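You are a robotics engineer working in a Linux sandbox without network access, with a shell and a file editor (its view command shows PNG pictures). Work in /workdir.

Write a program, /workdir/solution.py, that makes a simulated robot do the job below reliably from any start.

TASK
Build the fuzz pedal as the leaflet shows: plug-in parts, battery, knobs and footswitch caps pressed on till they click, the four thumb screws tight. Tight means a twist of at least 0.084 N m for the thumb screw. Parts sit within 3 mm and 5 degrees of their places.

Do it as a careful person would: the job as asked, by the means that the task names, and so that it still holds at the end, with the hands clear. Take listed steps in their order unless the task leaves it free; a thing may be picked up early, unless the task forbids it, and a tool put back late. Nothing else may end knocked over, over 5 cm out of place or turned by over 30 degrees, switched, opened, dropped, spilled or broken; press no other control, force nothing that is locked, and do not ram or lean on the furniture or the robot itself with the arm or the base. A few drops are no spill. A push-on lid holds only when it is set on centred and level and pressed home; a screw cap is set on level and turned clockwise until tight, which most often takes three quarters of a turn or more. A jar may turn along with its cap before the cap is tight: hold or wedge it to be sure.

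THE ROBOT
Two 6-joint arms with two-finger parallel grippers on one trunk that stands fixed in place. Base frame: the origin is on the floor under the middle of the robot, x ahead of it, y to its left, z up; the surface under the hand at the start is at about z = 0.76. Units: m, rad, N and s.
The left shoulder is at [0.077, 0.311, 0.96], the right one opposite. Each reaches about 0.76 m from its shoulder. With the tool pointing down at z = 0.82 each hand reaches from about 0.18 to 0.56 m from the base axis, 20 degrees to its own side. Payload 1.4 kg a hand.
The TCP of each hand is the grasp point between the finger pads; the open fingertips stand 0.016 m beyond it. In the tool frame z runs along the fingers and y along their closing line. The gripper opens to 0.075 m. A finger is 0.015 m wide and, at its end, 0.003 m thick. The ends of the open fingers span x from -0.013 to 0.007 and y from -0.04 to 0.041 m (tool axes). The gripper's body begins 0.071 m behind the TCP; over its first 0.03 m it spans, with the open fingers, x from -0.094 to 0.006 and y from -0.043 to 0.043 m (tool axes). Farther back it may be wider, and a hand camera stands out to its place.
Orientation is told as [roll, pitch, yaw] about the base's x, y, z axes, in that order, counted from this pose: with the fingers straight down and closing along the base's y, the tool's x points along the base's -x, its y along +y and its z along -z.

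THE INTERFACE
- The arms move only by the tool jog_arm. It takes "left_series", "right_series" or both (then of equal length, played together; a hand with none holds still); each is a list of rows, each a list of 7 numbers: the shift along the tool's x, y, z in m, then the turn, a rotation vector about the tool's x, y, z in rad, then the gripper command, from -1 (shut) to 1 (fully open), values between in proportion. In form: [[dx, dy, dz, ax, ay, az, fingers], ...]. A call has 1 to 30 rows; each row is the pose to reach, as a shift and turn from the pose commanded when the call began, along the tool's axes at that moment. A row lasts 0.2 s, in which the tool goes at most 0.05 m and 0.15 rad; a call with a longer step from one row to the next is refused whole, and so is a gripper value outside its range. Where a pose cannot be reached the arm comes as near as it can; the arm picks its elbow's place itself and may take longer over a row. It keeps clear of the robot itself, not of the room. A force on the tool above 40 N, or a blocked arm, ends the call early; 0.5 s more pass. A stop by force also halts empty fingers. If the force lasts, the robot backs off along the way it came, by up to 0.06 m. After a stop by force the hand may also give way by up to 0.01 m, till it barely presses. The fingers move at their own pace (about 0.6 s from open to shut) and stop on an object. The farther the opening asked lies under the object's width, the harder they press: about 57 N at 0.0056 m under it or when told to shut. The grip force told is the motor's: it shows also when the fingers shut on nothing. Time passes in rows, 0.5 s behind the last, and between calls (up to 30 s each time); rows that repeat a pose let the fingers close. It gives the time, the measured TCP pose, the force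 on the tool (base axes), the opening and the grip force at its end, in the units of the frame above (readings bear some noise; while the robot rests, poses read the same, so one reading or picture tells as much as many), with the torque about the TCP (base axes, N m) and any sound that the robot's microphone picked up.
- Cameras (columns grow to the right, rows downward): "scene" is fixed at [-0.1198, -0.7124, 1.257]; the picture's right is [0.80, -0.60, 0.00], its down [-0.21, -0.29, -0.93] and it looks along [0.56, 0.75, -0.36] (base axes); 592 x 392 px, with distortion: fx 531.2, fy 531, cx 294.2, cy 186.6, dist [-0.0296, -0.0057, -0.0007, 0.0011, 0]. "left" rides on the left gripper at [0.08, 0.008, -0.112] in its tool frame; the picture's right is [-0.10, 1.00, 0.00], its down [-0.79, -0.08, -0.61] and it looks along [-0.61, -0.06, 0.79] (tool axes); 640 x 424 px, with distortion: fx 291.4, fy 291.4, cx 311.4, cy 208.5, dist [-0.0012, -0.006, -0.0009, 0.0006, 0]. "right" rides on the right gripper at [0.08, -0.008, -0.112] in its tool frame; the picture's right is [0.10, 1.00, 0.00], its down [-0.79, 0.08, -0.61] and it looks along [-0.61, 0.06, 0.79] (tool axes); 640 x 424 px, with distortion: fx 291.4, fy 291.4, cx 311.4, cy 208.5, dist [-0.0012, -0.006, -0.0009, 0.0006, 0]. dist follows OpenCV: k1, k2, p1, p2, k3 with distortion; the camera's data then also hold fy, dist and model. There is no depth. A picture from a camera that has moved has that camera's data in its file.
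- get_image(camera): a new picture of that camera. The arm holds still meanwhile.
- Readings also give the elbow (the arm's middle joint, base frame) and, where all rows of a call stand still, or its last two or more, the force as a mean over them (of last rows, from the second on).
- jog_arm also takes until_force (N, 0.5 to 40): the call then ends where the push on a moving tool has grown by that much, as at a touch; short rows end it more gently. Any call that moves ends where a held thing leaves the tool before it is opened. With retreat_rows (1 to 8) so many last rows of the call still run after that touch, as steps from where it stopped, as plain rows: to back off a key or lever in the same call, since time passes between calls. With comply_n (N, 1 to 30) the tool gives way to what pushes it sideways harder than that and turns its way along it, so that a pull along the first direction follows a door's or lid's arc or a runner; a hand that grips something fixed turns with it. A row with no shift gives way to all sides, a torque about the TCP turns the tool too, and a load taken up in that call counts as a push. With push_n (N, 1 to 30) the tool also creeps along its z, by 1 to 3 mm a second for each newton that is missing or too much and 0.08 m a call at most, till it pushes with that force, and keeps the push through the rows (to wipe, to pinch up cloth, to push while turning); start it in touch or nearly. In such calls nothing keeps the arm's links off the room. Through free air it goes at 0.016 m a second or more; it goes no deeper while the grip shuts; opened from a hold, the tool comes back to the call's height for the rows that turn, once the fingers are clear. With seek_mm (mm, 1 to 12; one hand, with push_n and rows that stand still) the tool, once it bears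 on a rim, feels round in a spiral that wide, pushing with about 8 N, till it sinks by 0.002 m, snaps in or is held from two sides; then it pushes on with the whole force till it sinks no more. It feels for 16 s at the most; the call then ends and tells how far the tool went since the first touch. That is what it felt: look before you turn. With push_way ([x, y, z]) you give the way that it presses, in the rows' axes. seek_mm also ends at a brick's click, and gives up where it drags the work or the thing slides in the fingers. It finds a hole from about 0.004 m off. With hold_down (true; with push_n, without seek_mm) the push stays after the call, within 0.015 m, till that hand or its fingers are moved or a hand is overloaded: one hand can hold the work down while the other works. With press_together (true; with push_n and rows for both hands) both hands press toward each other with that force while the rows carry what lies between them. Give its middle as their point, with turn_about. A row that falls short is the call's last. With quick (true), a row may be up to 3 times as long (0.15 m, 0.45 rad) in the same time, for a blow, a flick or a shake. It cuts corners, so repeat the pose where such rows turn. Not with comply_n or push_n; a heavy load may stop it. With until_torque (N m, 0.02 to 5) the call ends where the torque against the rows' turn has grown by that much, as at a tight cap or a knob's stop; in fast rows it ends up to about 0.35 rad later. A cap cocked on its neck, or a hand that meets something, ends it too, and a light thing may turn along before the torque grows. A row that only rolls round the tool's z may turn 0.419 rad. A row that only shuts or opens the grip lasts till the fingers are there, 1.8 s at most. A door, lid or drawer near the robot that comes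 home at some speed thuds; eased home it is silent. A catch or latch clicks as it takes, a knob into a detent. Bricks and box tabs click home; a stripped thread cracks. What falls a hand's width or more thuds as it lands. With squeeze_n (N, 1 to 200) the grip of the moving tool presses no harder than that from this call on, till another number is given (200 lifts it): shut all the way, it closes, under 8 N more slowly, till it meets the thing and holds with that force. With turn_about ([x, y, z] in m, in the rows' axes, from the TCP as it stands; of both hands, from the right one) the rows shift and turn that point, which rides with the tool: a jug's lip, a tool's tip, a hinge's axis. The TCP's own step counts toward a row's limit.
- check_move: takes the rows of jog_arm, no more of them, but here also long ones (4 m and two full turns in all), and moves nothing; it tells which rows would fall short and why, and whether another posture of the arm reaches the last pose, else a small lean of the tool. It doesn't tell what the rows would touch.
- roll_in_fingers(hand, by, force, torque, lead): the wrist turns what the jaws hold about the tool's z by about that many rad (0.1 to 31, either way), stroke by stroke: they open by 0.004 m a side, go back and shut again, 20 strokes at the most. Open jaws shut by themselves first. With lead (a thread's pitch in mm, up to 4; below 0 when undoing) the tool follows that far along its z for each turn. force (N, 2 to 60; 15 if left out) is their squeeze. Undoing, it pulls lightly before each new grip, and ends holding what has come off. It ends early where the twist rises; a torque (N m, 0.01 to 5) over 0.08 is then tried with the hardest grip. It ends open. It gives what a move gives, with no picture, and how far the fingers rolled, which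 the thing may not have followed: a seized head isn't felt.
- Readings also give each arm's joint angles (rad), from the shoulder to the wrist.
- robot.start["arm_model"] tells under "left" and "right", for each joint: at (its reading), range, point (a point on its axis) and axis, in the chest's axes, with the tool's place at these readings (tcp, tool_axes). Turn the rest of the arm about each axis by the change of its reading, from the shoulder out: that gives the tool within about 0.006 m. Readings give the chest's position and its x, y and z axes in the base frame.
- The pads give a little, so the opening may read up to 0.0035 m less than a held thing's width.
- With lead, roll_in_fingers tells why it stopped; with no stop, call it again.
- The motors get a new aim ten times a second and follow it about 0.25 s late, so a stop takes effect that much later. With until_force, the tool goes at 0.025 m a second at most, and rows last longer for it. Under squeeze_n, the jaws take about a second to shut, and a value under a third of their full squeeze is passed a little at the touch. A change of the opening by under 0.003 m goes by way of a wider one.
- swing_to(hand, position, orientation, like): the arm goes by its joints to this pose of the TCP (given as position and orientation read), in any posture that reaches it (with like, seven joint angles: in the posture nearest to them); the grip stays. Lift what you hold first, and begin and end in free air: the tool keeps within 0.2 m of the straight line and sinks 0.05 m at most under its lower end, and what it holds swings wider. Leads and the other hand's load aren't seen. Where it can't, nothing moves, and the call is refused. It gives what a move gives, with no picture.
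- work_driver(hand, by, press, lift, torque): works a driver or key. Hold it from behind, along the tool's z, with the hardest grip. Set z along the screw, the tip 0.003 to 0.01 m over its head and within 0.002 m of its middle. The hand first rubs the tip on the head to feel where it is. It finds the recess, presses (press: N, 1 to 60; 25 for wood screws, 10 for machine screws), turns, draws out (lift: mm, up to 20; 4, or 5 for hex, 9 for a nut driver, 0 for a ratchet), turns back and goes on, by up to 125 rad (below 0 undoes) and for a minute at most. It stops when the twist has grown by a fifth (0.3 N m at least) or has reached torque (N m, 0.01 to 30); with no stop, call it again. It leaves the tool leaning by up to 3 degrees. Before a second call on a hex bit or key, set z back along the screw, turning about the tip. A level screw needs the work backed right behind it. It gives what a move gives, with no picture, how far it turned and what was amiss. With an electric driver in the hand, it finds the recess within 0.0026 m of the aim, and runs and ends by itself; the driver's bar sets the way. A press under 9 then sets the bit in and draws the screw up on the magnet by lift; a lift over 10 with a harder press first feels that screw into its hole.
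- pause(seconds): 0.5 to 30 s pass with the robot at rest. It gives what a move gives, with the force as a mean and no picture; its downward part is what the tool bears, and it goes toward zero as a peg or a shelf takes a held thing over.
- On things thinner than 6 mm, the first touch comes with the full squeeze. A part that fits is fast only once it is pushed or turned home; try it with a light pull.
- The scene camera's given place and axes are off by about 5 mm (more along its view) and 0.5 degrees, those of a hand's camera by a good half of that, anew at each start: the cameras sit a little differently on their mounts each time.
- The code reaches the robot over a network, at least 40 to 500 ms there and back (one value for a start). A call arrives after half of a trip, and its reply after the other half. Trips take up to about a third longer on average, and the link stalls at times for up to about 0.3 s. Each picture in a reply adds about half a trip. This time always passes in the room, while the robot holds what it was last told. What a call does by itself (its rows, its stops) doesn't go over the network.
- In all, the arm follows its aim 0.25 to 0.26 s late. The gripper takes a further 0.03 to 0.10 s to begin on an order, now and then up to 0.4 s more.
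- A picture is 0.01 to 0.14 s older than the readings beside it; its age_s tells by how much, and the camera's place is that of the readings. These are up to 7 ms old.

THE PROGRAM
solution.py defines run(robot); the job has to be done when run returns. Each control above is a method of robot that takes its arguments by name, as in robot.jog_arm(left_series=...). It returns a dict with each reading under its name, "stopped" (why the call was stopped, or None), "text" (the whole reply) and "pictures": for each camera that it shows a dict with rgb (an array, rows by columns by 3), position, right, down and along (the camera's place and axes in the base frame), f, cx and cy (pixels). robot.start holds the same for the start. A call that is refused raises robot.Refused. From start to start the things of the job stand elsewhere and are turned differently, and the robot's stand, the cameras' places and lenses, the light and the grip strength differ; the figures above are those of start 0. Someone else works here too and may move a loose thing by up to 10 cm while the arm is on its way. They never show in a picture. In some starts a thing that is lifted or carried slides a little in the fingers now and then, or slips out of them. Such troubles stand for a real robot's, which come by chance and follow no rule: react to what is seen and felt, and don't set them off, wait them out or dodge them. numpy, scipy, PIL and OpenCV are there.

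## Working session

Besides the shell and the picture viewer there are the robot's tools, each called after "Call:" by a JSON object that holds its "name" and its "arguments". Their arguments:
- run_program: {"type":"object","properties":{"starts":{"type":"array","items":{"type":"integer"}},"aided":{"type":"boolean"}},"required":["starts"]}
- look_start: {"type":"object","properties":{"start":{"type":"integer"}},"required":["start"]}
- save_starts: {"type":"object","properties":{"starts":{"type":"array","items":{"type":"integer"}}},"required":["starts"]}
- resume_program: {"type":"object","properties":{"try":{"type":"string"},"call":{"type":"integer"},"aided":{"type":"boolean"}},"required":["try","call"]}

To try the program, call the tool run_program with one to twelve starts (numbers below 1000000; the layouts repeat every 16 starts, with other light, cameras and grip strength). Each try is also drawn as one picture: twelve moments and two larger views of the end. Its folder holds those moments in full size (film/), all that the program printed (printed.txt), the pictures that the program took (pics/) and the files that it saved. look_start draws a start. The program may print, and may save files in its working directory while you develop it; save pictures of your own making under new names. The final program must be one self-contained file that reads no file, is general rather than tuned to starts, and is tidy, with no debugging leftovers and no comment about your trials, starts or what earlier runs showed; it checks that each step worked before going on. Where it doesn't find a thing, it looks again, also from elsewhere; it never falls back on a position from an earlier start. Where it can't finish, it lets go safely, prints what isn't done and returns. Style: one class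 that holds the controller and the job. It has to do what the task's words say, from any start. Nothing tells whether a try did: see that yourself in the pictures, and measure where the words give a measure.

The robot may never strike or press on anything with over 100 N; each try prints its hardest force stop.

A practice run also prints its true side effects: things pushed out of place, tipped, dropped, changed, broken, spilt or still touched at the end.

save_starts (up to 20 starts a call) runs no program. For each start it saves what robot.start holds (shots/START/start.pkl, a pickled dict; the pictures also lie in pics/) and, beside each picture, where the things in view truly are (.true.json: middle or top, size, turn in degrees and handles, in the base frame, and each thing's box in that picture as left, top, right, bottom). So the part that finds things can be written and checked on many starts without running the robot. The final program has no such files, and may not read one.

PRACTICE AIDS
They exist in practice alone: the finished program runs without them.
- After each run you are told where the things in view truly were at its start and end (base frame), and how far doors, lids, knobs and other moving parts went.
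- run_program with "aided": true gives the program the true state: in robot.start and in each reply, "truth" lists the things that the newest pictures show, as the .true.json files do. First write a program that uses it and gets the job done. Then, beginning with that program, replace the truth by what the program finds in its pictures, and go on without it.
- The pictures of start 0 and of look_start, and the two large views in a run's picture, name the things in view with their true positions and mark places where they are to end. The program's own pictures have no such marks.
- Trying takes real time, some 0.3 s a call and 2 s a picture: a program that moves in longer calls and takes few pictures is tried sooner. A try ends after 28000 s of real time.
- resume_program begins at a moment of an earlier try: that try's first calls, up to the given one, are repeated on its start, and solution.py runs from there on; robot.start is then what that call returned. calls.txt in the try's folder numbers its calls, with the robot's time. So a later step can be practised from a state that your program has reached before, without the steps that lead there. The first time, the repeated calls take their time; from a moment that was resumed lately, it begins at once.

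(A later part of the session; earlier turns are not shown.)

```bash
cd /workdir; cat > /tmp/e1.py <<'E'
import sys; sys.path.insert(0,'/workdir/dev')
from ed import *
sub('h_job','''        raise Setback("the enclosure is not to be seen")''','''        raise Setback(f"the {self.pedal.name} is not to be seen")''')
cut('h_job','    # ------------------------------------------------------------ the job',None,'''    # ------------------------------------------------------------ the job

    def fetch_pedal(self, hand):
        """Slides the enclosure, with what is in it, to where the hand can work on it from straight above."""
        pedal = self.pedal
        for attempt in range(4):
            self.find_pedal(hand, (0.56, -0.02) if pedal.pose is None else pedal.pose[:2, 3].copy())
            goal = frame((*BENCHES[hand.side], pedal.pose[2, 3]))
            if np.linalg.norm(pedal.pose[:2, 3] - goal[:2, 3]) < 0.02 and abs(yaw_of(pedal.pose)) < 12 * DEG:
                return
            self.grip(hand, pedal, self.plan(hand, pedal, [goal]))
            for place in [frame((0.385, *pedal.pose[1:3, 3]))] * int(pedal.pose[0, 3] > 0.42) + [goal]:
                self.glide(hand, place @ inverse(pedal.local), pace=0.008, learning=0)
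            beyond = shifted(goal, (goal - pedal.pose)[:3, 3] * (0.8, 0.8, 0))
            self.glide(hand, beyond @ inverse(pedal.local), pace=0.005, learning=0)
            self.let_go(hand, self.table)
        raise Setback(f"the {pedal.name} does not slide into reach")

    def check_pedal(self, hand):
        """Makes sure that the pedal stands within reach, and that the board has not come up."""
        if not self.sees(hand, self.pedal) or np.linalg.norm(self.pedal.pose[:2, 3] - BENCHES[hand.side]) > 0.04:
            self.fetch_pedal(hand)
        board = self.inner[0]
        if hand is self.left and board.thing.fitted:
            self.loosen(board.thing, doubt(1, 2.5, 1.5, 0.5))
            if not self.sits(hand, board, 1.5 * MM):
                self.take(hand, board)
                self.lay(hand, board)

    def take(self, hand, seat):
        """Picks the part up so that it can go into the seat; it is set down and gripped anew where one grip will not do."""
        thing = seat.thing
        for attempt in range(5):
            self.locate(hand, thing)
            grip = self.plan(hand, thing, [seat.base.pose @ place for place in seat.places])
            if grip.direct:
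                seat.place = inverse(seat.base.pose) @ grip.place
            hand.bound = grip.place
            self.grip(hand, thing, grip)
            self.lift(hand)
            if grip.direct:
                return
            self.set_down(hand, grip.place)
        raise Setback(f"the {thing.name} does not come to lie well")

    def sits(self, hand, seat, height):
        """Looks whether the part is in its seat, at most that high over it."""
        self.loosen(seat.thing, doubt(0.5, 1, 1, 1))
        seen = [self.measure(view, seat.thing) for view in self.tour(hand, self.viewpoints(hand, seat.thing, 2))]
        miss = self.miss(seat, seat.thing)
        return (any(seen) and np.linalg.norm(miss[:2]) < 2.5 * MM and -2.5 * MM < miss[2] < height
                and np.linalg.norm(miss[3:5]) < 10 * DEG)

    def lay(self, hand, seat):
        """Lays the board or the panel into its place, or stands a screw in its hole."""
        self.enter(hand, seat)
        self.glide(hand, self.hold_over(hand, seat, -2 * MM), pace=0.002, learning=0)
        self.let_go(hand, seat.base)
        if not self.sits(hand, seat, (2.5 if seat.name == "screw" else 1.5) * MM):
            raise Setback(f"the {seat.name} does not lie in its place")

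    def plug(self, hand, seat):
        """Presses a part into its seat till it clicks."""
        if hand.held is not None:
            self.enter(hand, seat)
            self.let_go(hand, seat.base)
        for attempt in range(3):
            if self.clicked or self.sits(hand, seat, seat.rims[0] - MM) and self.press_home(hand, seat):
                break
        else:
            if not self.sits(hand, seat, MM):
                raise Setback(f"the {seat.name} does not click")
        self.put(seat.thing, seat.base, seat.base.pose @ seat.place, doubt(0.3, 0.3, 0.5, 1))

    def install(self, hand, seat):
        """Fits a part into the seat; one that is partly in already is not pulled out again."""
        if seat.thing is None:
            spare = [thing for thing in [hand.plate, *hand.parts] if thing.name == seat.name and not thing.fitted]
            seat.thing = min(spare, key=lambda thing: np.inf if thing.pose is None else thing.pose[0, 3])
        else:
            self.check_pedal(hand)
        if not (seat.forces and seat.thing.parent is seat.base and self.sits(hand, seat, seat.rims[0] - seat.bite)):
            self.take(hand, seat)
        (self.plug if seat.forces else self.lay)(hand, seat)
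        seat.thing.fitted = True
        if seat.name == "panel":
            self.cover(seat.thing)

    def cover(self, panel):
        """From now on the panel stands for the whole pedal."""
        self.attach(panel, self.table)
        for thing in [self.pedal, self.left.plate, *self.left.parts]:
            thing.pose = None
        self.pedal, panel.name, panel.shape = panel, "pedal", self.shapes["pedal"]

    def around_screw(self, hand, seat, yaw):
        """The tool's pose that has the fingertips about a screw's head, just over the panel."""
        hole = apply(seat.base.pose, (*seat.place[:2, 3], (FINGER_END + 2.5) * MM))
        return frame(hole, leaning(np.arctan2(*(hole - hand.arm.base)[1::-1]) + yaw, 0 * yaw))

    def wind(self, hand, seat, start, end, opening, **options):
        """Sets the fingers, then turns the tool about the screw."""
        tools = self.around_screw(hand, seat, np.linspace(start, end, int(abs(end - start) / 0.135) + 2)[1:])
        readings = [hand.joints] * (3 if opening else 7) + [self.reading_at(hand, tool) for tool in tools]
        self.follow(hand, readings, opening, learning=0, **options)

    def tighten(self, hand, seat):
        """Turns a screw clockwise, stroke by stroke, till the twist is there; a limited squeeze keeps it from stripping."""
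        raise Setback("no screws yet")

    def recover(self, hand):
        """Frees the hand after a setback: what it still holds is set down on the table."""
        thing = hand.held
        if thing is not None and thing is not self.pedal and hand.width > hand.held_width - 2.5 * MM:
            self.glide(hand, shifted(hand.pose, UP * 0.02), pace=0.005, learning=0)
            turns = about_z(np.arange(0, 360, 15) * DEG) @ hand.bound[:3, :3]
            places = np.array([place for near in RESTS for place in self.rests(hand, thing, near, turns)]).reshape(-1, 4, 4)
            rates = self.rate(hand, shifted(places, UP * 2 * MM) @ inverse(thing.local), hand.width + 7 * MM, self.height_maps())
            if np.isfinite(rates).any():
                self.set_down(hand, places[rates.argmax()])
                return
        if thing is not None:
            fall = self.ground(thing.pose[None, :3, 3], thing)[0] - apply(thing.pose, thing.shape.skin)[:, 2].min()
            if hand.width > hand.held_width - 2.5 * MM:
                self.glide(hand, shifted(hand.pose, UP * fall), pace=0.002, learning=0)
            else:
                self.put(thing, hand, shifted(thing.pose, UP * fall), doubt(0, 0, 0, 0))
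                thing.tilt = 90 * DEG
            self.put(thing, self.table, thing.pose, doubt(4, 3, 2, 5))
        hand.held = None
        self.relax(hand, min(hand.width + 7 * MM, WIDEST))
        self.glide(hand, shifted(hand.pose, UP * 0.02), pace=0.005)

    def insist(self, step, hand, *arguments):
        """Does a step, starting it over after each setback; tells whether it got done."""
        for attempt in range(ATTEMPTS):
            try:
                if attempt or hand.held is not None:
                    self.recover(hand)
                step(hand, *arguments)
                return True
            except (Setback, self.robot.Refused, np.linalg.LinAlgError) as setback:
                print(f"Setback: {setback}.")
        return False

    @staticmethod
    def seats(name, base, spots, rims, yaws=(0,), play=6.0):
        """Where parts go: spots in the base and the heights of the rims over them in mm, turns and their play in degrees."""
        loose = name in ("board", "panel", "screw")
        return [Record(name=name, base=base, places=[frame(np.array(spot) * MM, about_z(yaw * DEG)) for yaw in yaws],
                       rims=np.array(rims) * MM, bite=(3.2 if name == "screw" else 2.6) * MM, play=play, thing=None,
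                       nudges=(3,) if loose else PRESSES[:4], forces=() if loose else PRESSES) for spot in spots]

    def steps(self):
        """The job in the leaflet's order: what each step does, its method and that method's arguments."""
        left, right, box, board, panel = self.left, self.right, self.pedal, self.left.plate, self.right.plate
        self.inner = (self.seats("board", box, [(19, 0, 12.2)], [7.8], play=0.4)
                      + self.seats("capacitor", board, [(0.7, -31, 0), (0.7, 31, 0)], [5.4])
                      + self.seats("chip", board, [(-22.3, 0, 0)], [5.4], (0, 180), 1.2)
                      + self.seats("relay", board, [(0.7, 0, 0)], [5.4], (0, 180), 1.2)
                      + self.seats("transistor", board, [(-22.3, -31, 0), (-22.3, 31, 0)], [5.4])
                      + self.seats("battery", box, [(-36.5, 0, 5)], [5], play=0.8))
        lid = self.seats("panel", box, [(0, 0, 37)], [16.9, 6.5], play=0.3)
        screws = self.seats("screw", panel, [(51 * x, 64.5 * y, -4.5) for x, y in ((-1, -1), (1, 1), (1, -1), (-1, 1))], [4.5])
        tops = (self.seats("knob", panel, [(41.6, y, 1) for y in (36, 0, -36)], [11], play=1.2)
                + self.seats("cap", panel, [(-29.8, y, 9) for y in (42.1, -42.1)], [7.4]))
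        self.outer = lid + screws + tops

        def prepare(hand):
            return [(f"find the parts on the {hand.side}", self.survey, hand), ("bring the enclosure near", self.fetch_pedal, hand)]

        def fit(hand, seats):
            return [(f"fit a {seat.name}", self.install, hand, seat) for seat in seats]

        return (prepare(left) + fit(left, self.inner) + prepare(right) + fit(right, lid + screws)
                + [("tighten a screw", self.tighten, right, seat) for seat in screws] + fit(right, tops))

    def build(self):
        steps = self.steps()
        while steps and self.insist(*steps[0][1:]):
            steps.pop(0)
        for hand in self.hands:
            self.insist(self.park, hand)
        print("Not done: " + ", ".join(step[0] for step in steps) + "." if steps else "The pedal is built.")


def run(robot):
    PedalBuilder(robot).build()
''')
sub('c_const','MOST_LEAN = 42 * DEG\n','MOST_LEAN = 42 * DEG\nPRESSES = (7, 10, 13, 16, 20, 24, 28)\n')
sub('d_belief','self.pedal = self.enclosure = self.add("enclosure")','self.pedal = self.add("enclosure")')
sub('/workdir/dev/t25.py','''old=b.inner+b.outer
    b.prepare()
    if side=='right':
        b.right.plate.name='pedal'; b.right.plate.shape=b.shapes['pedal']
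        for t in [b.enclosure,b.left.plate]+b.left.parts: t.pose=None''','''b.pedal=b.enclosure
    b.steps()
    if side=='right':
        b.right.plate.name='pedal'; b.right.plate.shape=b.shapes['pedal']
        for t in [b.enclosure,b.left.plate]+b.left.parts: t.pose=None''')
E
python3 /tmp/e1.py; grep -n "enclosure\b" src/[d-h]*.py | grep -v '"' ; cat dev/vis.py | head -30; cd dev; time timeout 560 python3 t25.py
```

```text
import sys,pickle,time
sys.path.insert(0,'/workdir/dev')
import build
if 'prog' not in sys.modules: build.load()
from prog import *
import prog
np.set_printoptions(linewidth=200,suppress=True,precision=2)
def overlay(b,v,things=None,scale=2,box=None,gam=0.8,extra=(),pad=12):
    things=b.others() if things is None else things
    ms=[seen_marks(v,t.shape,t.pose,b.blockers(v,t,t.pose[:3,3])) for t in things if t.pose is not None]
    ms+=[seen_marks(v,s,p,[]) for s,p in extra]
    if isinstance(box,str):
        px=np.vstack([m.pixels for m in ms]); box=np.r_[np.maximum(px.min(0)-pad,0),np.minimum(px.max(0)+pad,v.size)].astype(int) if len(px) else None
    if box is None: box=(0,0,*v.size)
    ms.append(seen_marks(v,v.gripper,v.pose@v.tool,[]))
    x0,y0,x1,y1=[int(max(0,c)) for c in box]
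    im=(255*(np.clip(v.rgb[y0:y1,x0:x1,::-1],0,255)/255)**gam).astype(np.uint8); im=cv2.resize(im,None,fx=scale,fy=scale,interpolation=cv2.INTER_CUBIC)
    for m in ms:
      for p,n in zip(m.pixels,m.normals):
        c=(p-(x0,y0)+0.5)*scale-0.5; t=n[::-1]*[1,-1]*(1.5 if scale>1.5 else 0.5)
        cv2.line(im,tuple(((c-t)*16).astype(int)),tuple(((c+t)*16).astype(int)),(0,255,255),1,cv2.LINE_AA,4)
    return im[::-1,::-1].copy()
def tile(ims,cols,out='/workdir/v/a.png'):
    rows=[]
    for i in range(0,len(ims),cols):
        r=ims[i:i+cols];H=max(x.shape[0] for x in r); rows.append(np.hstack([np.pad(x,((0,H-x.shape[0]),(0,2),(0,0))) for x in r]))
    W=max(r.shape[1] for r in rows); cv2.imwrite(out,np.vstack([np.pad(r,((0,2),(0,W-r.shape[1]),(0,0))) for r in rows]))
def ps(T): return f'{T[:3,3]*1000} yaw {yaw_of(T)/DEG:.1f} tilt {tilt_of(T)/DEG:.1f}'
def scatter(x,y,c=None,title='',size=(380,300)):
    im=np.full((size[1],size[0],3),255,np.uint8); x=np.array(x,float);y=np.array(y,float); c=np.zeros(len(x)) if c is None else np.array(c,float)multiprocessing.pool.RemoteTraceback: 
"""
Traceback (most recent call last):
  File "/workdir/dev/t25.py", line 12, in one
    side,name,kind,seed=job; b=world(side); h=getattr(b,side); rg=np.random.default_rng(seed)
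                               ~~~~~^^^^^^
  File "/workdir/dev/t25.py", line 5, in world
    b=thaw('/workdir/runs/019_start3/ck79.pkl' if side=='left' else '/workdir/runs/019_start2/ck227.pkl'); b.pedal=b.enclosure
  File "/workdir/dev/runner.py", line 88, in thaw
    b=pickle.load(open(path,'rb')); b.shapes=make_shapes(); d=d or os.path.dirname(path)
AttributeError: 'PedalBuilder' object has no attribute 'screw'
"""

The above exception was the direct cause of the following exception:

Traceback (most recent call last):
  File "/workdir/dev/t25.py", line 31, in <module>
    with Pool(2) as p: p.map(one,jobs,1)
                       ~~~~~^^^^^^^^^^^^
AttributeError: 'PedalBuilder' object has no attribute 'screw'

real	0m5.602s
user	0m0.911s
sys	0m3.368s
```

```bash
cd /workdir/dev; sed -i 's/^def world(side):/PedalBuilder.screw=lambda *a:0\ndef world(side):/' t25.py; time timeout 560 python3 t25.py
```

```text
capacitor side [528. 105.] FAIL itor where it is to go 15s
capacitor side [644. 122.] FAIL itor where it is to go 16s
capacitor side [596. 170.] FAIL itor where it is to go 12s
transistor side [644. 122.] FAIL e it cannot be gripped 0s
transistor side [528. 105.] FAIL stor where it is to go 12s
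chip side [528. 105.] 33>38 1s
transistor side [606. 130.] FAIL stor where it is to go 8s
chip side [606. 130.] FAIL e it cannot be gripped 0s
chip side [644. 122.] 40>30@0.38t0 0>0 18s
relay side [528. 105.] 15>15@0.52t90 52>38@0.38t0 0>0 44s
relay side [596. 170.] FAIL e it cannot be gripped 0s
relay side [644. 122.] 37>37@0.52t90 52>38@0.38t0 0>0 41s
relay end [644. 122.] FAIL e it cannot be gripped 0s
relay end [528. 105.] 52>37@0.30t0 0>0 20s
chip end [528. 105.] 52>37@0.30t0 0>0 17s
chip end [644. 122.] FAIL e it cannot be gripped 0s
relay end [606. 130.] 30>30@0.29t90 37>52@0.51t0 8>7 39s
chip end [606. 130.] 30>30@0.30t90 37>52@0.51t0 0>0 30s
chip down [528. 105.] 52>37@0.30t90 37>52@0.51t0 0>0 29s
chip down [644. 122.] FAIL chip where it is to go 15s
chip down [606. 130.] FAIL chip where it is to go 17s
capacitor down [528. 105.] FAIL itor where it is to go 10s
capacitor down [644. 122.] FAIL itor where it is to go 8s
capacitor down [606. 130.] FAIL itor where it is to go 8s
transistor down [644. 122.] FAIL stor where it is to go 6s
transistor down [528. 105.] FAIL stor where it is to go 7s
transistor down [606. 130.] FAIL stor where it is to go 7s
screw side [ 468. -166.] FAIL crew where it is to go 9s
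screw side [ 627. -280.] FAIL crew where it is to go 8s
screw down [ 468. -166.] FAIL crew where it is to go 10s
screw down [ 627. -280.] FAIL crew where it is to go 9s
knob side [ 468. -166.] 8>8@0.51t90 52>38@0.30t0 0>1 27s
knob side [ 627. -280.] 22>23@0.51t90 52>38@0.30t0 0>1 27s
knob down [ 621. -201.] 52>38@0.30t90 0>0@0.30t90 37>53@0.51t0 0>1 40s
cap side [ 468. -166.] 54>37 2s
knob down [ 627. -280.] 38>52@0.50t90 7>7@0.30t90 37>53@0.51t0 8>7 38s
cap side [ 627. -280.] 30>30@0.51t90 52>37 14s
cap down [ 621. -201.] 52>38@0.30t90 0>0@0.51t90 52>37 30s
cap down [ 627. -280.] 38>52@0.49t90 0>0@0.30t90 0>0@0.51t90 52>37 50s
real	5m43.125s
user	9m16.051s
sys	1m24.387s
```

```bash
cd /workdir/dev; python3 - <<'E'
from ed import *
sub('c_kit','np.arange(-most, most + 1, 7.5), np.arange(-4, 5, 2 if across else 1),','np.arange(-most, most + 1, 7.5 if across else 2.5), np.arange(-4, 5, 2),')
E
cat > t26.py <<'E'
from t25 import *
name=sys.argv[1]; side='left' if name in KIT['left'] else 'right'
b=world(side); h=getattr(b,side); t=next(t for t in h.parts if t.name==name); g=grips_for(name); maps=b.height_maps(t); print(len(g.widths))
lean=np.round(np.arctan2(g.poses[:,0,2],-g.poses[:,2,2])/DEG,1)
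ly=[r for r in resting_turns(name) if abs(r[2,2])<0.5]
for near in RESTS+((0.47,0.2),):
    for tag,turns in (('up',[about_z(y*DEG) for y in range(0,360,20)]),('ly',ly),('ly2',[r@about_z(np.pi) for r in ly])):
        t0=time.time(); P=b.rests(h,t,near,turns); H=b.rate_places(h,g,g.firmness>-0.7,P,maps,9*MM); ok=np.isfinite(H).any(0)&(np.abs(g.poses[:,1,1])>0.9)
        L=sorted(set(lean[ok])); print(near,(P[0][:3,3]*1000).round(),tag,L[:1],L[-1:],f'{time.time()-t0:.1f}s')
        for l in L[:2]+L[-2:]:
            k=ok&(lean==l); print('     ',l,k.sum(),'contact z %.1f %.1f'%(g.contacts[k,2].min()*1000,g.contacts[k,2].max()*1000),'firm',g.firmness[k].max().round(2),end='')
        print()
E
python3 t26.py capacitor & python3 t26.py transistor > /tmp/o2; wait; cat /tmp/o2
```

```text
8162
(0.39, 0.2) [375. 200. 758.] up [np.float64(-42.5)] [np.float64(52.5)] 6.9s
      -42.5 2 contact z 16.0 16.5 firm 0.45      -40.0 15 contact z 13.4 16.5 firm 0.95      50.0 22 contact z 12.9 16.5 firm 1.05      52.5 1 contact z 16.3 16.3 firm 0.4
(0.39, 0.2) [366. 200. 763.] ly [np.float64(55.0)] [np.float64(115.0)] 1.8s
      55.0 9 contact z 9.2 16.0 firm 1.05      57.5 9 contact z 9.0 16.3 firm 0.95      112.5 10 contact z 7.2 16.3 firm 0.75      115.0 9 contact z 7.7 16.3 firm 0.7
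(0.39, 0.2) [366. 200. 763.] ly2 [np.float64(-125.0)] [np.float64(-65.0)] 1.4s
      -125.0 10 contact z 7.4 14.7 firm 1.05      -122.5 10 contact z 7.2 15.2 firm 0.9      -67.5 10 contact z 7.4 16.3 firm 0.75      -65.0 10 contact z 7.4 16.5 firm 0.7
(0.3, 0.27) [300. 270. 758.] up [np.float64(-42.5)] [np.float64(52.5)] 3.2s
      -42.5 2 contact z 16.0 16.5 firm 0.45      -40.0 15 contact z 13.4 16.5 firm 0.95      50.0 22 contact z 12.9 16.5 firm 1.05      52.5 1 contact z 16.3 16.3 firm 0.4
(0.3, 0.27) [291. 270. 763.] ly [np.float64(55.0)] [np.float64(115.0)] 1.0s
      55.0 9 contact z 9.2 16.0 firm 1.05      57.5 9 contact z 9.0 16.3 firm 0.95      112.5 10 contact z 7.2 16.3 firm 0.75      115.0 9 contact z 7.7 16.3 firm 0.7
(0.3, 0.27) [291. 270. 763.] ly2 [np.float64(-125.0)] [np.float64(-65.0)] 0.9s
      -125.0 10 contact z 7.4 14.7 firm 1.05      -122.5 10 contact z 7.2 15.2 firm 0.9      -67.5 10 contact z 7.4 16.3 firm 0.75      -65.0 10 contact z 7.4 16.5 firm 0.7
(0.5, 0.2) [510. 205. 783.] up [np.float64(-42.5)] [np.float64(60.0)] 1.5s
      -42.5 2 contact z 16.0 16.5 firm 0.45      -40.0 11 contact z 14.2 16.5 firm 0.8      57.5 31 contact z 11.8 16.3 firm 1.2      60.0 8 contact z 15.0 16.5 firm 0.65
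(0.5, 0.2) [501. 205. 789.] ly [np.float64(60.0)] [np.float64(107.5)] 0.5s
      60.0 4 contact z 10.0 14.2 firm 0.85      62.5 4 contact z 10.0 14.2 firm 0.75      105.0 7 contact z 7.2 12.9 firm 0.85      107.5 6 contact z 7.4 12.6 firm 0.8
(0.5, 0.2) [501. 205. 789.] ly2 [np.float64(-120.0)] [np.float64(-72.5)] 0.7s
      -120.0 3 contact z 7.2 8.5 firm 0.6      -117.5 3 contact z 7.2 8.5 firm 0.6      -75.0 11 contact z 7.4 16.3 firm 0.85      -72.5 11 contact z 7.4 16.5 firm 0.8
(0.47, 0.2) [475. 205. 783.] up [np.float64(-40.0)] [np.float64(60.0)] 1.9s
      -40.0 2 contact z 16.3 16.5 firm 0.4      -37.5 3 contact z 15.5 16.3 firm 0.55      57.5 30 contact z 11.8 16.3 firm 1.2      60.0 8 contact z 15.0 16.5 firm 0.65
(0.47, 0.2) [466. 205. 789.] ly [np.float64(72.5)] [np.float64(107.5)] 0.5s
      72.5 8 contact z 7.4 16.3 firm 0.5      75.0 8 contact z 7.4 16.5 firm 0.45      105.0 10 contact z 7.2 15.5 firm 0.85      107.5 9 contact z 7.4 15.5 firm 0.8
(0.47, 0.2) [466. 205. 789.] ly2 [np.float64(-110.0)] [np.float64(-72.5)] 0.4s
      -110.0 1 contact z 16.5 16.5 firm 0.35      -107.5 8 contact z 7.2 16.0 firm 0.5      -75.0 11 contact z 7.4 16.3 firm 0.85      -72.5 11 contact z 7.4 16.5 firm 0.8
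8353
(0.39, 0.2) [380. 200. 758.] up [np.float64(-40.0)] [np.float64(50.0)] 7.4s
      -40.0 4 contact z 11.5 12.4 firm 0.5      -37.5 25 contact z 9.8 12.4 firm 0.84      47.5 27 contact z 9.8 12.2 firm 0.84      50.0 13 contact z 10.3 12.4 firm 0.74
(0.39, 0.2) [373. 200. 763.] ly [np.float64(55.0)] [np.float64(107.5)] 1.3s
      55.0 9 contact z 9.4 12.4 firm 0.84      57.5 8 contact z 8.9 12.0 firm 0.84      105.0 11 contact z 7.5 12.4 firm 0.84      107.5 11 contact z 7.1 12.4 firm 0.77
(0.39, 0.2) [373. 200. 763.] ly2 [np.float64(-125.0)] [np.float64(-72.5)] 1.4s
      -125.0 9 contact z 7.5 10.4 firm 0.84      -122.5 9 contact z 7.3 11.0 firm 0.84      -75.0 11 contact z 7.5 12.4 firm 0.81      -72.5 10 contact z 7.5 12.2 firm 0.77
(0.3, 0.27) [300. 270. 758.] up [np.float64(-40.0)] [np.float64(50.0)] 2.5s
      -40.0 4 contact z 11.5 12.4 firm 0.5      -37.5 25 contact z 9.8 12.4 firm 0.84      47.5 27 contact z 9.8 12.2 firm 0.84      50.0 13 contact z 10.3 12.4 firm 0.74
(0.3, 0.27) [293. 270. 763.] ly [np.float64(55.0)] [np.float64(107.5)] 1.9s
      55.0 9 contact z 9.4 12.4 firm 0.84      57.5 8 contact z 8.9 12.0 firm 0.84      105.0 11 contact z 7.5 12.4 firm 0.84      107.5 11 contact z 7.1 12.4 firm 0.77
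(0.3, 0.27) [293. 270. 763.] ly2 [np.float64(-125.0)] [np.float64(-72.5)] 1.9s
      -125.0 9 contact z 7.5 10.4 firm 0.84      -122.5 9 contact z 7.3 11.0 firm 0.84      -75.0 11 contact z 7.5 12.4 firm 0.81      -72.5 10 contact z 7.5 12.2 firm 0.77
(0.5, 0.2) [510. 205. 783.] up [np.float64(-35.0)] [np.float64(60.0)] 2.6s
      -35.0 2 contact z 12.0 12.0 firm 0.4      -32.5 20 contact z 9.8 12.4 firm 0.84      57.5 28 contact z 9.8 12.4 firm 0.84      60.0 1 contact z 12.4 12.4 firm 0.34
(0.5, 0.2) [503. 205. 788.] ly [np.float64(62.5)] [np.float64(100.0)] 0.9s
      62.5 6 contact z 8.2 11.1 firm 0.74      65.0 7 contact z 8.0 11.8 firm 0.67      97.5 12 contact z 7.7 11.7 firm 0.84      100.0 12 contact z 7.5 11.8 firm 0.84
(0.5, 0.2) [503. 205. 788.] ly2 [np.float64(-117.5)] [np.float64(-80.0)] 1.1s
      -117.5 3 contact z 7.1 8.0 firm 0.5      -115.0 2 contact z 7.5 8.0 firm 0.5      -82.5 13 contact z 7.1 11.7 firm 0.84      -80.0 12 contact z 7.5 11.8 firm 0.84
(0.47, 0.2) [475. 205. 783.] up [np.float64(-30.0)] [np.float64(60.0)] 2.2s
      -30.0 1 contact z 12.4 12.4 firm 0.34      -27.5 1 contact z 12.0 12.0 firm 0.4      57.5 28 contact z 9.8 12.4 firm 0.84      60.0 1 contact z 12.4 12.4 firm 0.34
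(0.47, 0.2) [468. 205. 788.] ly [np.float64(75.0)] [np.float64(100.0)] 0.4s
      75.0 6 contact z 7.3 12.2 firm 0.4      77.5 4 contact z 7.5 10.6 firm 0.34      97.5 13 contact z 7.7 12.2 firm 0.84      100.0 13 contact z 7.5 12.2 firm 0.84
(0.47, 0.2) [468. 205. 788.] ly2 [np.float64(-105.0)] [np.float64(-80.0)] 0.5s
      -105.0 6 contact z 7.1 12.4 firm 0.44      -102.5 5 contact z 7.5 11.7 firm 0.34      -82.5 14 contact z 7.1 12.2 firm 0.84      -80.0 13 contact z 7.5 12.4 firm 0.84
```

```bash
cd /workdir/dev; python3 - <<'E'
from ed import *
sub('c_kit','np.arange(-most, most + 1, 7.5 if across else 2.5), np.arange(-4, 5, 2),','np.arange(-most, most + 1, 7.5 if across else 2.5), np.arange(-4, 5, 2 if across else 1),')
E
time python3 t25.py capacitor transistor screw
```

```text
capacitor side [644. 122.] FAIL itor where it is to go 31s
capacitor side [528. 105.] 3>2@0.38t90 35>55@0.51t0 0>0 70s
capacitor side [596. 170.] 15>0@0.38t90 35>55@0.51t0 5>5 58s
transistor side [644. 122.] FAIL e it cannot be gripped 1s
transistor side [528. 105.] 3>2@0.38t90 35>55@0.51t0 0>0 53s
transistor side [606. 130.] 15>0@0.38t90 tight 35>55@0.51t0 0>0 50s
capacitor down [528. 105.] FAIL itor where it is to go 25s
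capacitor down [644. 122.] FAIL itor where it is to go 22s
capacitor down [606. 130.] FAIL itor where it is to go 21s
transistor down [528. 105.] FAIL stor where it is to go 22s
transistor down [644. 122.] FAIL stor where it is to go 19s
transistor down [606. 130.] FAIL stor where it is to go 21s
screw side [ 468. -166.] FAIL crew where it is to go 24s
screw side [ 627. -280.] FAIL crew where it is to go 25s
screw down [ 468. -166.] FAIL crew where it is to go 27s
screw down [ 627. -280.] FAIL crew where it is to go 28s
real	4m20.441s
user	6m46.219s
sys	1m24.925s
```

```bash
cd /workdir; cat > /tmp/e2.py <<'E'
import sys; sys.path.insert(0,'/workdir/dev')
from ed import *
cut('h_job','    def around_screw(','    def recover(','''    def around_screw(self, hand, seat, yaw):
        """The tool's pose that has the fingertips about a screw's head, just over the panel."""
        hole = apply(seat.base.pose, (*seat.place[:2, 3], (FINGER_END + 3.5) * MM))
        return frame(hole, leaning(np.arctan2(*(hole - hand.arm.base)[1::-1]) + yaw, 0 * yaw))

    def wind(self, hand, seat, start, end, opening, **options):
        """Sets the fingers, then turns the tool about the screw; shut fingers bear down on it a little."""
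        tools = self.around_screw(hand, seat, np.linspace(start, end, int(abs(end - start) / 0.135) + 2)[1:])
        readings = [self.reading_at(hand, tool) for tool in shifted(tools, -UP * 1.5 * MM * (opening == 0))]
        return self.follow(hand, [hand.joints] * (3 if opening else 7) + readings, opening, learning=0, **options)

    def tighten(self, hand, seat):
        """Turns a screw clockwise, stroke by stroke, till the twist is there; a limited squeeze keeps it from stripping."""
        raise Setback("no screws yet")

''')
cut('/workdir/dev/tr.py',"def a_plan(","def a_grip(",'''def a_plan(b,g,n,h,t,*a,**k):
    T=t.pose@g.tool; P2=g.place@g.tool; say(b,'plan',t.name,'direct' if g.direct else 'REST '+ps(g.place),'contact',v3(g.contact*1000),'w',round(g.width*1000,1),'lean',round(np.arccos(min(1,-T[2,2]))/DEG),round(np.arccos(min(1,-P2[2,2]))/DEG),'room',round(g.room*1000))
wrapm('plan',a_plan,lambda b,h,t,*a:(setattr(b,'planned',(t,a)),freeze(b,f'pl{N(b)}.pkl')) if isinstance(b.robot,Logged) and tilt_of(t.pose)>0.2 else 0)
''')
sub('/workdir/dev/tr.py',
"def a_aim(b,r,n,h,seat): v=b.views[-1]; say(b,' aim',fs(v,seat.base),fs(v,h.held),mi(b,seat,h.held)); snap(b,'aim',[h.held,seat.base],2)",
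"def a_aim(b,r,n,h): v=b.views[-1]; seat=S.seat; say(b,' aim',r,fs(v,seat.base),fs(v,h.held) if h.held.name in DECKS else '',mi(b,seat,h.held)); snap(b,'aim',[h.held,seat.base],2)",
"def a_cand(b,r,n,t,views,*a): S.fits=r;","def a_cand(b,r,n,t,views,*a):\n    if isinstance(b.robot,Logged) and (not r or r[0].merit<17): freeze(b,f'ca{N(b)}_{t.name}.pkl',(t,views,a))\n    S.fits=r;",
)
open('/workdir/dev/tr.py','a').write('''
def b_insist(b,step,h,*a):
    S.t0=N(b); S.detail=False; say(b,'=====',step.__name__,h.side,a[0].name if a else '',f'cpu {time.process_time():.0f}')
OUT=[]
def a_insist(b,r,n,step,h,*a):
    OUT.append(f"{a[0].name[:4] if a and step.__name__!='tighten' else step.__name__[:5]} {N(b)-n}{'' if r else ' FAILED'}")
    if isinstance(b.robot,Logged): freeze(b,f'ck{b.robot.n}.pkl')
wrapm('insist',a_insist,b_insist)
wrapm('recover',None,lambda b,h:say(b,'RECOVER',h.held.name if h.held else None,round(h.width*1000,1)))
def truth(b,name,near):
    T=[t for t in (b.robot.truth or []) if name in t['name']] if isinstance(b.robot,Logged) else []
    T=sorted(T,key=lambda t:np.linalg.norm(np.array(t['centre'])-near))
    return f"{T[0]['centre']} yaw {T[0]['yaw']} tilt {T[0]['tilt']}" if T and np.linalg.norm(np.array(T[0]['centre'])-near)<0.04 else '-'
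''')
sub('/workdir/dev/tr.py',"    setattr(P,name,g)\n","    g.__name__=name; setattr(P,name,g)\n")
sub('/workdir/dev/runner.py',"            if 'clock' in r: s.last=r\n            return r\n        return call\ndef pack","            if 'clock' in r: s.last=r\n            if r.get('truth'): s.truth=r['truth']['things'] if isinstance(r['truth'],dict) else r['truth']\n            return r\n        return call\ndef pack")
E
python3 /tmp/e2.py
cat > dev/x12.py <<'E'
from tr import *
START=int(os.getcwd().split('start')[-1].split('_')[0]) if 'start' in os.getcwd() else 0
LEFT=(3,9,10,13,14,15)
def tyaw(h): return wrap(yaw_of(h.pose@frame(rotation=TOOL_DOWN))-np.arctan2(*(h.pose[:3,3]-h.arm.base)[1::-1]))
def state(b,h,seat,tag,r):
    c=b.around_screw(h,seat,0)[:3,3]
    say(b,tag,'yaw %.2f'%tyaw(h),'off',v3((h.pose[:3,3]-c)*1000),'F',v3(h.force),'Tz',r['right_ft_torque'][2],'w',round(h.width*1000,1),'grip',r['right_gripper_force'],r.get('heard') or '',r['stopped'] or '')
COUNT=[0]
def tighten(b,h,seat):
    k=COUNT[0]; COUNT[0]+=1; half=STROKE/2; t=seat.thing
    until={'until_torque':0.1} if (START+k)%2 else {}
    f=(18,25,35,50)[k%4] if until else (12,15,18,22)[k%4]
    def see(tag):
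        before=b.pedal.pose.copy(); b.loosen(b.pedal,doubt(1.5,0.1,0.1,3)); b.loosen(t,doubt(0.1,0.6,0.5,0)); ok=b.look(h,b.pedal); v=b.views[-1]
        if not ok:
            b.loosen(b.pedal,doubt(8,0.1,0.1,8)); ok=b.look(h,b.pedal); v=b.views[-1]
        b.measure(v,t); s=step_between(before,b.pedal.pose)
        say(b,tag,'SEE',fs(v,b.pedal),fs(v,t),'z %.1f'%(b.miss(seat,t)[2]*1000),'moved',v3(s[:2]*1000),round(s[5]/DEG,1),'TRUE',truth(b,'screw',t.pose[:3,3]),'PANEL',truth(b,'panel',b.pedal.pose[:3,3])); snap(b,'scr',[t],4,30)
        if not ok: raise Setback('pedal lost')
        b.settle(h,b.around_screw(h,seat,half),np.r_[MM,MM,1.2*MM,2*DEG,2*DEG,10*DEG])
    b.travel(h,shifted(b.around_screw(h,seat,half),UP*0.02),0.022); b.look(h)
    b.glide(h,b.around_screw(h,seat,half),pace=0.004)
    extra=None
    for i in range(26):
        see(i)
        if extra is None: r=b.wind(h,seat,half,-half,0.0,squeeze_n=f,**until)
        else: f=extra.pop(0); r=b.wind(h,seat,half,half-0.35,0.0,squeeze_n=f)
        state(b,h,seat,f' turn {f} {until if extra is None else "short"}',r)
        if h.twist>0.1 or r['stopped'] or extra is not None:
            say(b,'   more',[b.robot.pause(seconds=0.5)['right_ft_torque'][2] for _ in range(2)])
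        if extra is None and (h.twist>0.12 or r['stopped'] and i>3 or i==20): extra=[15,25] if k<2 else [20,35,60]
        r=b.wind(h,seat,tyaw(h),half,0.022,squeeze_n=200)
        if extra==[]: break
    see('end')
    b.glide(h,shifted(h.pose,UP*0.02),pace=0.005)
tighten.__name__='tighten'
P.tighten=tighten
prog.ATTEMPTS=2
def run(robot):
    b=PedalBuilder(Logged(robot)); steps=b.steps()
    steps=steps[:10] if START in LEFT else steps[:3]+steps[10:]
    for s in steps:
        if not b.insist(*s[1:]):
            if len(s)<4 or s[3].name in DECKS: break
            try: b.recover(s[2])
            except Setback as e: say(b,'RECOVER FAILED',e); break
            if s[3].thing is not None: s[3].thing.fitted=True
    for h in b.hands: b.insist(b.park,h)
    print(*OUT,sep=', ')
E
cat dev/fake.py | head -40; cat dev/rp.py
```

```text
"""kinematic fake robot for smoke tests (no pictures change)"""
from runner import *
class Fake:
    class Refused(Exception): pass
    def __init__(s,S=3):
        s.start=pickle.load(open(f'/workdir/shots/{S}/start.pkl','rb')); s.r=dict(s.start); s.n=0; s.last=s.r
        s.cmd={h:PedalBuilder.read_pose(s.start,h) for h in('left','right')}; s.t=0
    def jog_arm(s,**kw):
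        for h in s.cmd:
            rows=kw.get(h+'_series')
            if rows:
                R=np.array(rows); assert len(R)<=30
                d=np.diff(np.vstack([np.zeros(7),R]),axis=0); assert np.linalg.norm(d[:,:3],axis=1).max()<=0.05
                s.cmd[h]=s.cmd[h]@frame(R[-1,:3],turn(R[-1,3:6])); s.t+=len(R)*0.2+0.7
                s.r[h+'_position']=s.cmd[h][:3,3]; s.r[h+'_orientation']=Rotation.from_matrix(s.cmd[h][:3,:3]@TOOL_DOWN).as_euler('xyz'); s.r[h+'_width']=(R[-1,6]+1)/2*WIDEST
        s.r['stopped']=None
        return s.r
if __name__=='__main__':
    f=Fake(); b=PedalBuilder(f)
    for h,s in((b.left,1),(b.right,-1)):
        b.travel(h,frame((0.45,0.2*s,0.955),TOOL_DOWN))
        for (x,y),bear,dist in (((-0.03,0),0,0.22),((-0.05,0.045),-30,0.17),((0.04,0.045),-25,0.17),((0.05,0),0,0.18),((0.04,-0.045),35,0.17),((-0.05,-0.045),40,0.17),((-0.06,0),0,0.17)):
            t=time.time();g=b.viewpoint(h,np.array((0.56+x,0.2*s+y,0.786)),bear*DEG,dist); b.travel(h,g); print(g[:3,3]*1000,np.degrees(np.arccos(-g[2,2])).round(),joints_for(h.arm,g),step_between(h.pose,g)*1000,round(f.t,1),round(time.time()-t,2))
"""replays a logged run from a checkpoint and stops at the n-th call"""
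from runner import *
def upto(run,ck,stop,action):
    r=Replay(f'/workdir/runs/{run}'); r.n=ck; r.calls=r.calls[:stop+1]; b=thaw(f'/workdir/runs/{run}/ck{ck}.pkl',r)
    try: action(b)
    except Done as e: pass
    return b
```

```bash
cd /workdir/dev; cat > smoke.py <<'E'
"""runs the job's control flow on a kinematic fake robot with perception stubbed out"""
import sys
from tr import *
import importlib
if len(sys.argv)>2: importlib.import_module(sys.argv[2])
P.screw=lambda *a:0
class Fake:
    class Refused(Exception): pass
    def __init__(s,b):
        s.b=b; s.n=0; s.r={'stopped':None,'text':'','clock':0}; s.cmd={h.side:h.command for h in b.hands}; s.w={h.side:h.width for h in b.hands}; s.expect=0; s.turns=0; s.fill()
    def fill(s):
        for h in s.b.hands:
            j=joints_for(h.arm,s.cmd[h.side]); j=np.clip(h.joints,j-h.lead[1],j-h.lead[0]); T=tool_pose(h.arm,j+np.sign(j-h.joints)*JOINT_PLAY); k=h.side
            s.r.update({k+'_position':T[:3,3],k+'_orientation':Rotation.from_matrix(T[:3,:3]@TOOL_DOWN).as_euler('xyz'),k+'_width':s.w[k],k+'_ft_force':[0,0,0],k+'_ft_torque':[0,0,0.2*(s.turns%8>4)],k+'_joint angles':[0]*7,k+'_gripper_force':0})
        s.n+=1; return dict(s.r)
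    def jog_arm(s,**kw):
        for k in s.cmd:
            rows=kw.get(k+'_series')
            if rows:
                R=np.array(rows); assert len(R)<=30
                d=np.diff(np.vstack([np.zeros(7),R]),axis=0); assert np.linalg.norm(d[:,:3],axis=1).max()<=0.05
                s.cmd[k]=s.cmd[k]@frame(R[-1,:3],turn(R[-1,3:6])); s.w[k]=(R[-1,6]+1)/2*WIDEST or s.expect-0.001
                s.turns+=kw.get('squeeze_n',200)<200
        return s.fill()
    def swing_to(s,**k): return s.fill()
    pause=swing_to
side=sys.argv[1]
b=thaw('/workdir/runs/019_start3/ck79.pkl' if side=='left' else '/workdir/runs/019_start2/ck227.pkl'); b.pedal=b.enclosure; b.robot=F=Fake(b)
class Fits(dict):
    def get(s,k,d=None): return Record(taken=True,support=1,count=1)
b.views[-1].fits=Fits()
for v in b.views: v.fits=Fits()
P.look=P.measure=P.inspect=lambda *a:True
P.find_pedal=P.survey=lambda *a:None
g0=P.grip
def grip(b,h,t,g): F.expect=g.width; g0(b,h,t,g)
P.grip=grip
p0=P.push
def push(b,h,p,f): b.clicked|=bool(np.linalg.norm(f[-1])>12); return p0(b,h,p,f*0)
P.push=push
steps=b.steps()
if side=='right':
    b.left.plate.fitted=True; b.inner[0].thing=b.left.plate; b.right.plate.fitted=False
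steps=steps[:10] if side=='left' else steps[10:]
for s in steps:
    if s[0].startswith('tighten'): F.expect=0.0126
    b.insist(*s[1:])
for h in b.hands: b.insist(b.park,h)
print(OUT)
E
(timeout 500 python3 smoke.py left x12 > /tmp/sl.txt 2>&1 &  timeout 500 python3 smoke.py right x12 > /tmp/sr.txt 2>&1; wait); grep -v "  down\|  push\| aim\| lined" /tmp/sl.txt | tail -60 | cut -c1-200;  grep -v "  down\|  push\| aim\| lined" /tmp/sr.txt | tail -50 | cut -c1-200
```

```text
   1 ===== <lambda> left  cpu 1
   1 ===== fetch_pedal left  cpu 1
   1 ===== install left board cpu 1
Traceback (most recent call last):
  File "/workdir/dev/smoke.py", line 47, in <module>
    b.insist(*s[1:])
    ~~~~~~~~^^^^^^^^
  File "/workdir/dev/tr.py", line 29, in g
    r=f(b,*a,**k)
  File "/tmp/prog_6368.py", line 1743, in insist
    step(hand, *arguments)
    ~~~~^^^^^^^^^^^^^^^^^^
  File "/tmp/prog_6368.py", line 1682, in install
    seat.thing = min(spare, key=lambda thing: np.inf if thing.pose is None else thing.pose[0, 3])
                 ~~~^^^^^^^^^^^^^^^^^^^^^^^^^^^^^^^^^^^^^^^^^^^^^^^^^^^^^^^^^^^^^^^^^^^^^^^^^^^^^
ValueError: min() iterable argument is empty
   1 ===== <lambda> right  cpu 1
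   1 ===== fetch_pedal right  cpu 1
   1 ===== install right panel cpu 1
   2 plan panel direct contact [0.0 0.0 17.1] w 4.0 lean 1 0 room 9
   8 gripped 3.0 pre: panel s1.00 n1 u0.0 calls 6
   9 lifted 3.0 panel s1.00 n1 u0.0 [-0.3 -0.0 28.7]
  13 ENTERED panel
  19 sits True [0.0 -0.7 1.1][0.6 -1.0 0.1] panel s1.00 n1 u0.0 ; panel s1.00 n1 u0.0
```

```bash
cd /workdir/dev; tail -5 /tmp/sr.txt; sed -i "s/^steps=steps\[:10\] if side=='left'/b.inner[0].thing=b.left.plate; b.inner[0].place=b.inner[0].places[0]\nsteps=steps[3:10] if side=='left'/; s/^import sys$/import sys,faulthandler; faulthandler.dump_traceback_later(100,exit=True)/" smoke.py; (python3 smoke.py left x12 > /tmp/sl.txt 2>&1 &  python3 smoke.py right x12 > /tmp/sr.txt 2>&1; wait); grep -v "  down\|  push\| aim\| lined" /tmp/sl.txt | tail -60 | cut -c1-200;  grep -v "  down\|  push\| aim\| lined" /tmp/sr.txt | tail -30 | cut -c1-200
```

```text
  12  aim True enclosure s1.00 n1 u0.0 panel s1.00 n1 u0.0 [-0.0 -0.8 1.1][0.6 -1.0 0.1]
  13   down [-0.0 -0.8 1.1][0.6 -1.0 0.1] [0.0 0.0 0.0]
  13 ENTERED panel
  14   down [0.0 -0.7 1.1][0.6 -1.0 0.1] [0.0 0.0 0.0]
  19 sits True [0.0 -0.7 1.1][0.6 -1.0 0.1] panel s1.00 n1 u0.0 ; panel s1.00 n1 u0.0
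   1 ===== install left capacitor cpu 2
   1 plan capacitor REST [305.32 277.32 763.46] yaw -126.0 tilt 90.0 contact [-0.4 -0.0 9.1] w 18.1 lean 0 0 room 9
   7 gripped 17.1 pre: capacitor s1.00 n1 u0.0 calls 6
   8 lifted 17.1 capacitor s1.00 n1 u0.0 [-2.1 9.1 13.7]
  13 plan capacitor REST [375.   190.95 763.46] yaw 90.0 tilt 90.0 contact [0.0 0.0 12.1] w 10.6 lean 2 2 room 9
  18 gripped 9.6 pre: capacitor s1.00 n1 u0.0 calls 5
  19 lifted 9.6 capacitor s1.00 n1 u0.0 [12.8 -0.0 15.1]
  25 plan capacitor REST [375.   190.95 763.46] yaw 90.0 tilt 90.0 contact [0.0 0.0 11.1] w 10.6 lean 0 0 room 9
  30 gripped 9.6 pre: capacitor s1.00 n1 u0.0 calls 5
  31 lifted 9.6 capacitor s1.00 n1 u0.0 [11.6 0.0 14.7]
Timeout (0:01:40)!
Thread 0x00007ff3662a4780 (most recent call first):
  File "/tmp/prog_6510.py", line 1267 in gaps
  File "/tmp/prog_6510.py", line 1280 in rate
  File "/tmp/prog_6510.py", line 1292 in rate_places
  File "/tmp/prog_6510.py", line 1331 in plan
  File "/workdir/dev/tr.py", line 29 in g
  File "/tmp/prog_6510.py", line 1638 in take
  File "/tmp/prog_6510.py", line 1686 in install
  File "/tmp/prog_6510.py", line 1743 in insist
  File "/workdir/dev/tr.py", line 29 in g
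  File "/workdir/dev/smoke.py", line 48 in <module>
   1 ===== <lambda> right  cpu 2
   1 ===== fetch_pedal right  cpu 2
   1 ===== install right panel cpu 2
   2 plan panel direct contact [0.0 0.0 17.1] w 4.0 lean 1 0 room 9
   8 gripped 3.0 pre: panel s1.00 n1 u0.0 calls 6
   9 lifted 3.0 panel s1.00 n1 u0.0 [-0.3 -0.0 28.7]
  13 ENTERED panel
  19 sits True [0.0 -0.7 1.1][0.6 -1.0 0.1] panel s1.00 n1 u0.0 ; panel s1.00 n1 u0.0
Timeout (0:01:40)!
Thread 0x00007f24f4323780 (most recent call first):
  File "/tmp/prog_6511.py", line 59 in apply
  File "/tmp/prog_6511.py", line 780 in dependence
  File "/tmp/prog_6511.py", line 785 in relation
  File "/tmp/prog_6511.py", line 799 in attach
  File "/tmp/prog_6511.py", line 1694 in cover
  File "/tmp/prog_6511.py", line 1690 in install
  File "/tmp/prog_6511.py", line 1743 in insist
  File "/workdir/dev/tr.py", line 29 in g
  File "/workdir/dev/smoke.py", line 48 in <module>
```

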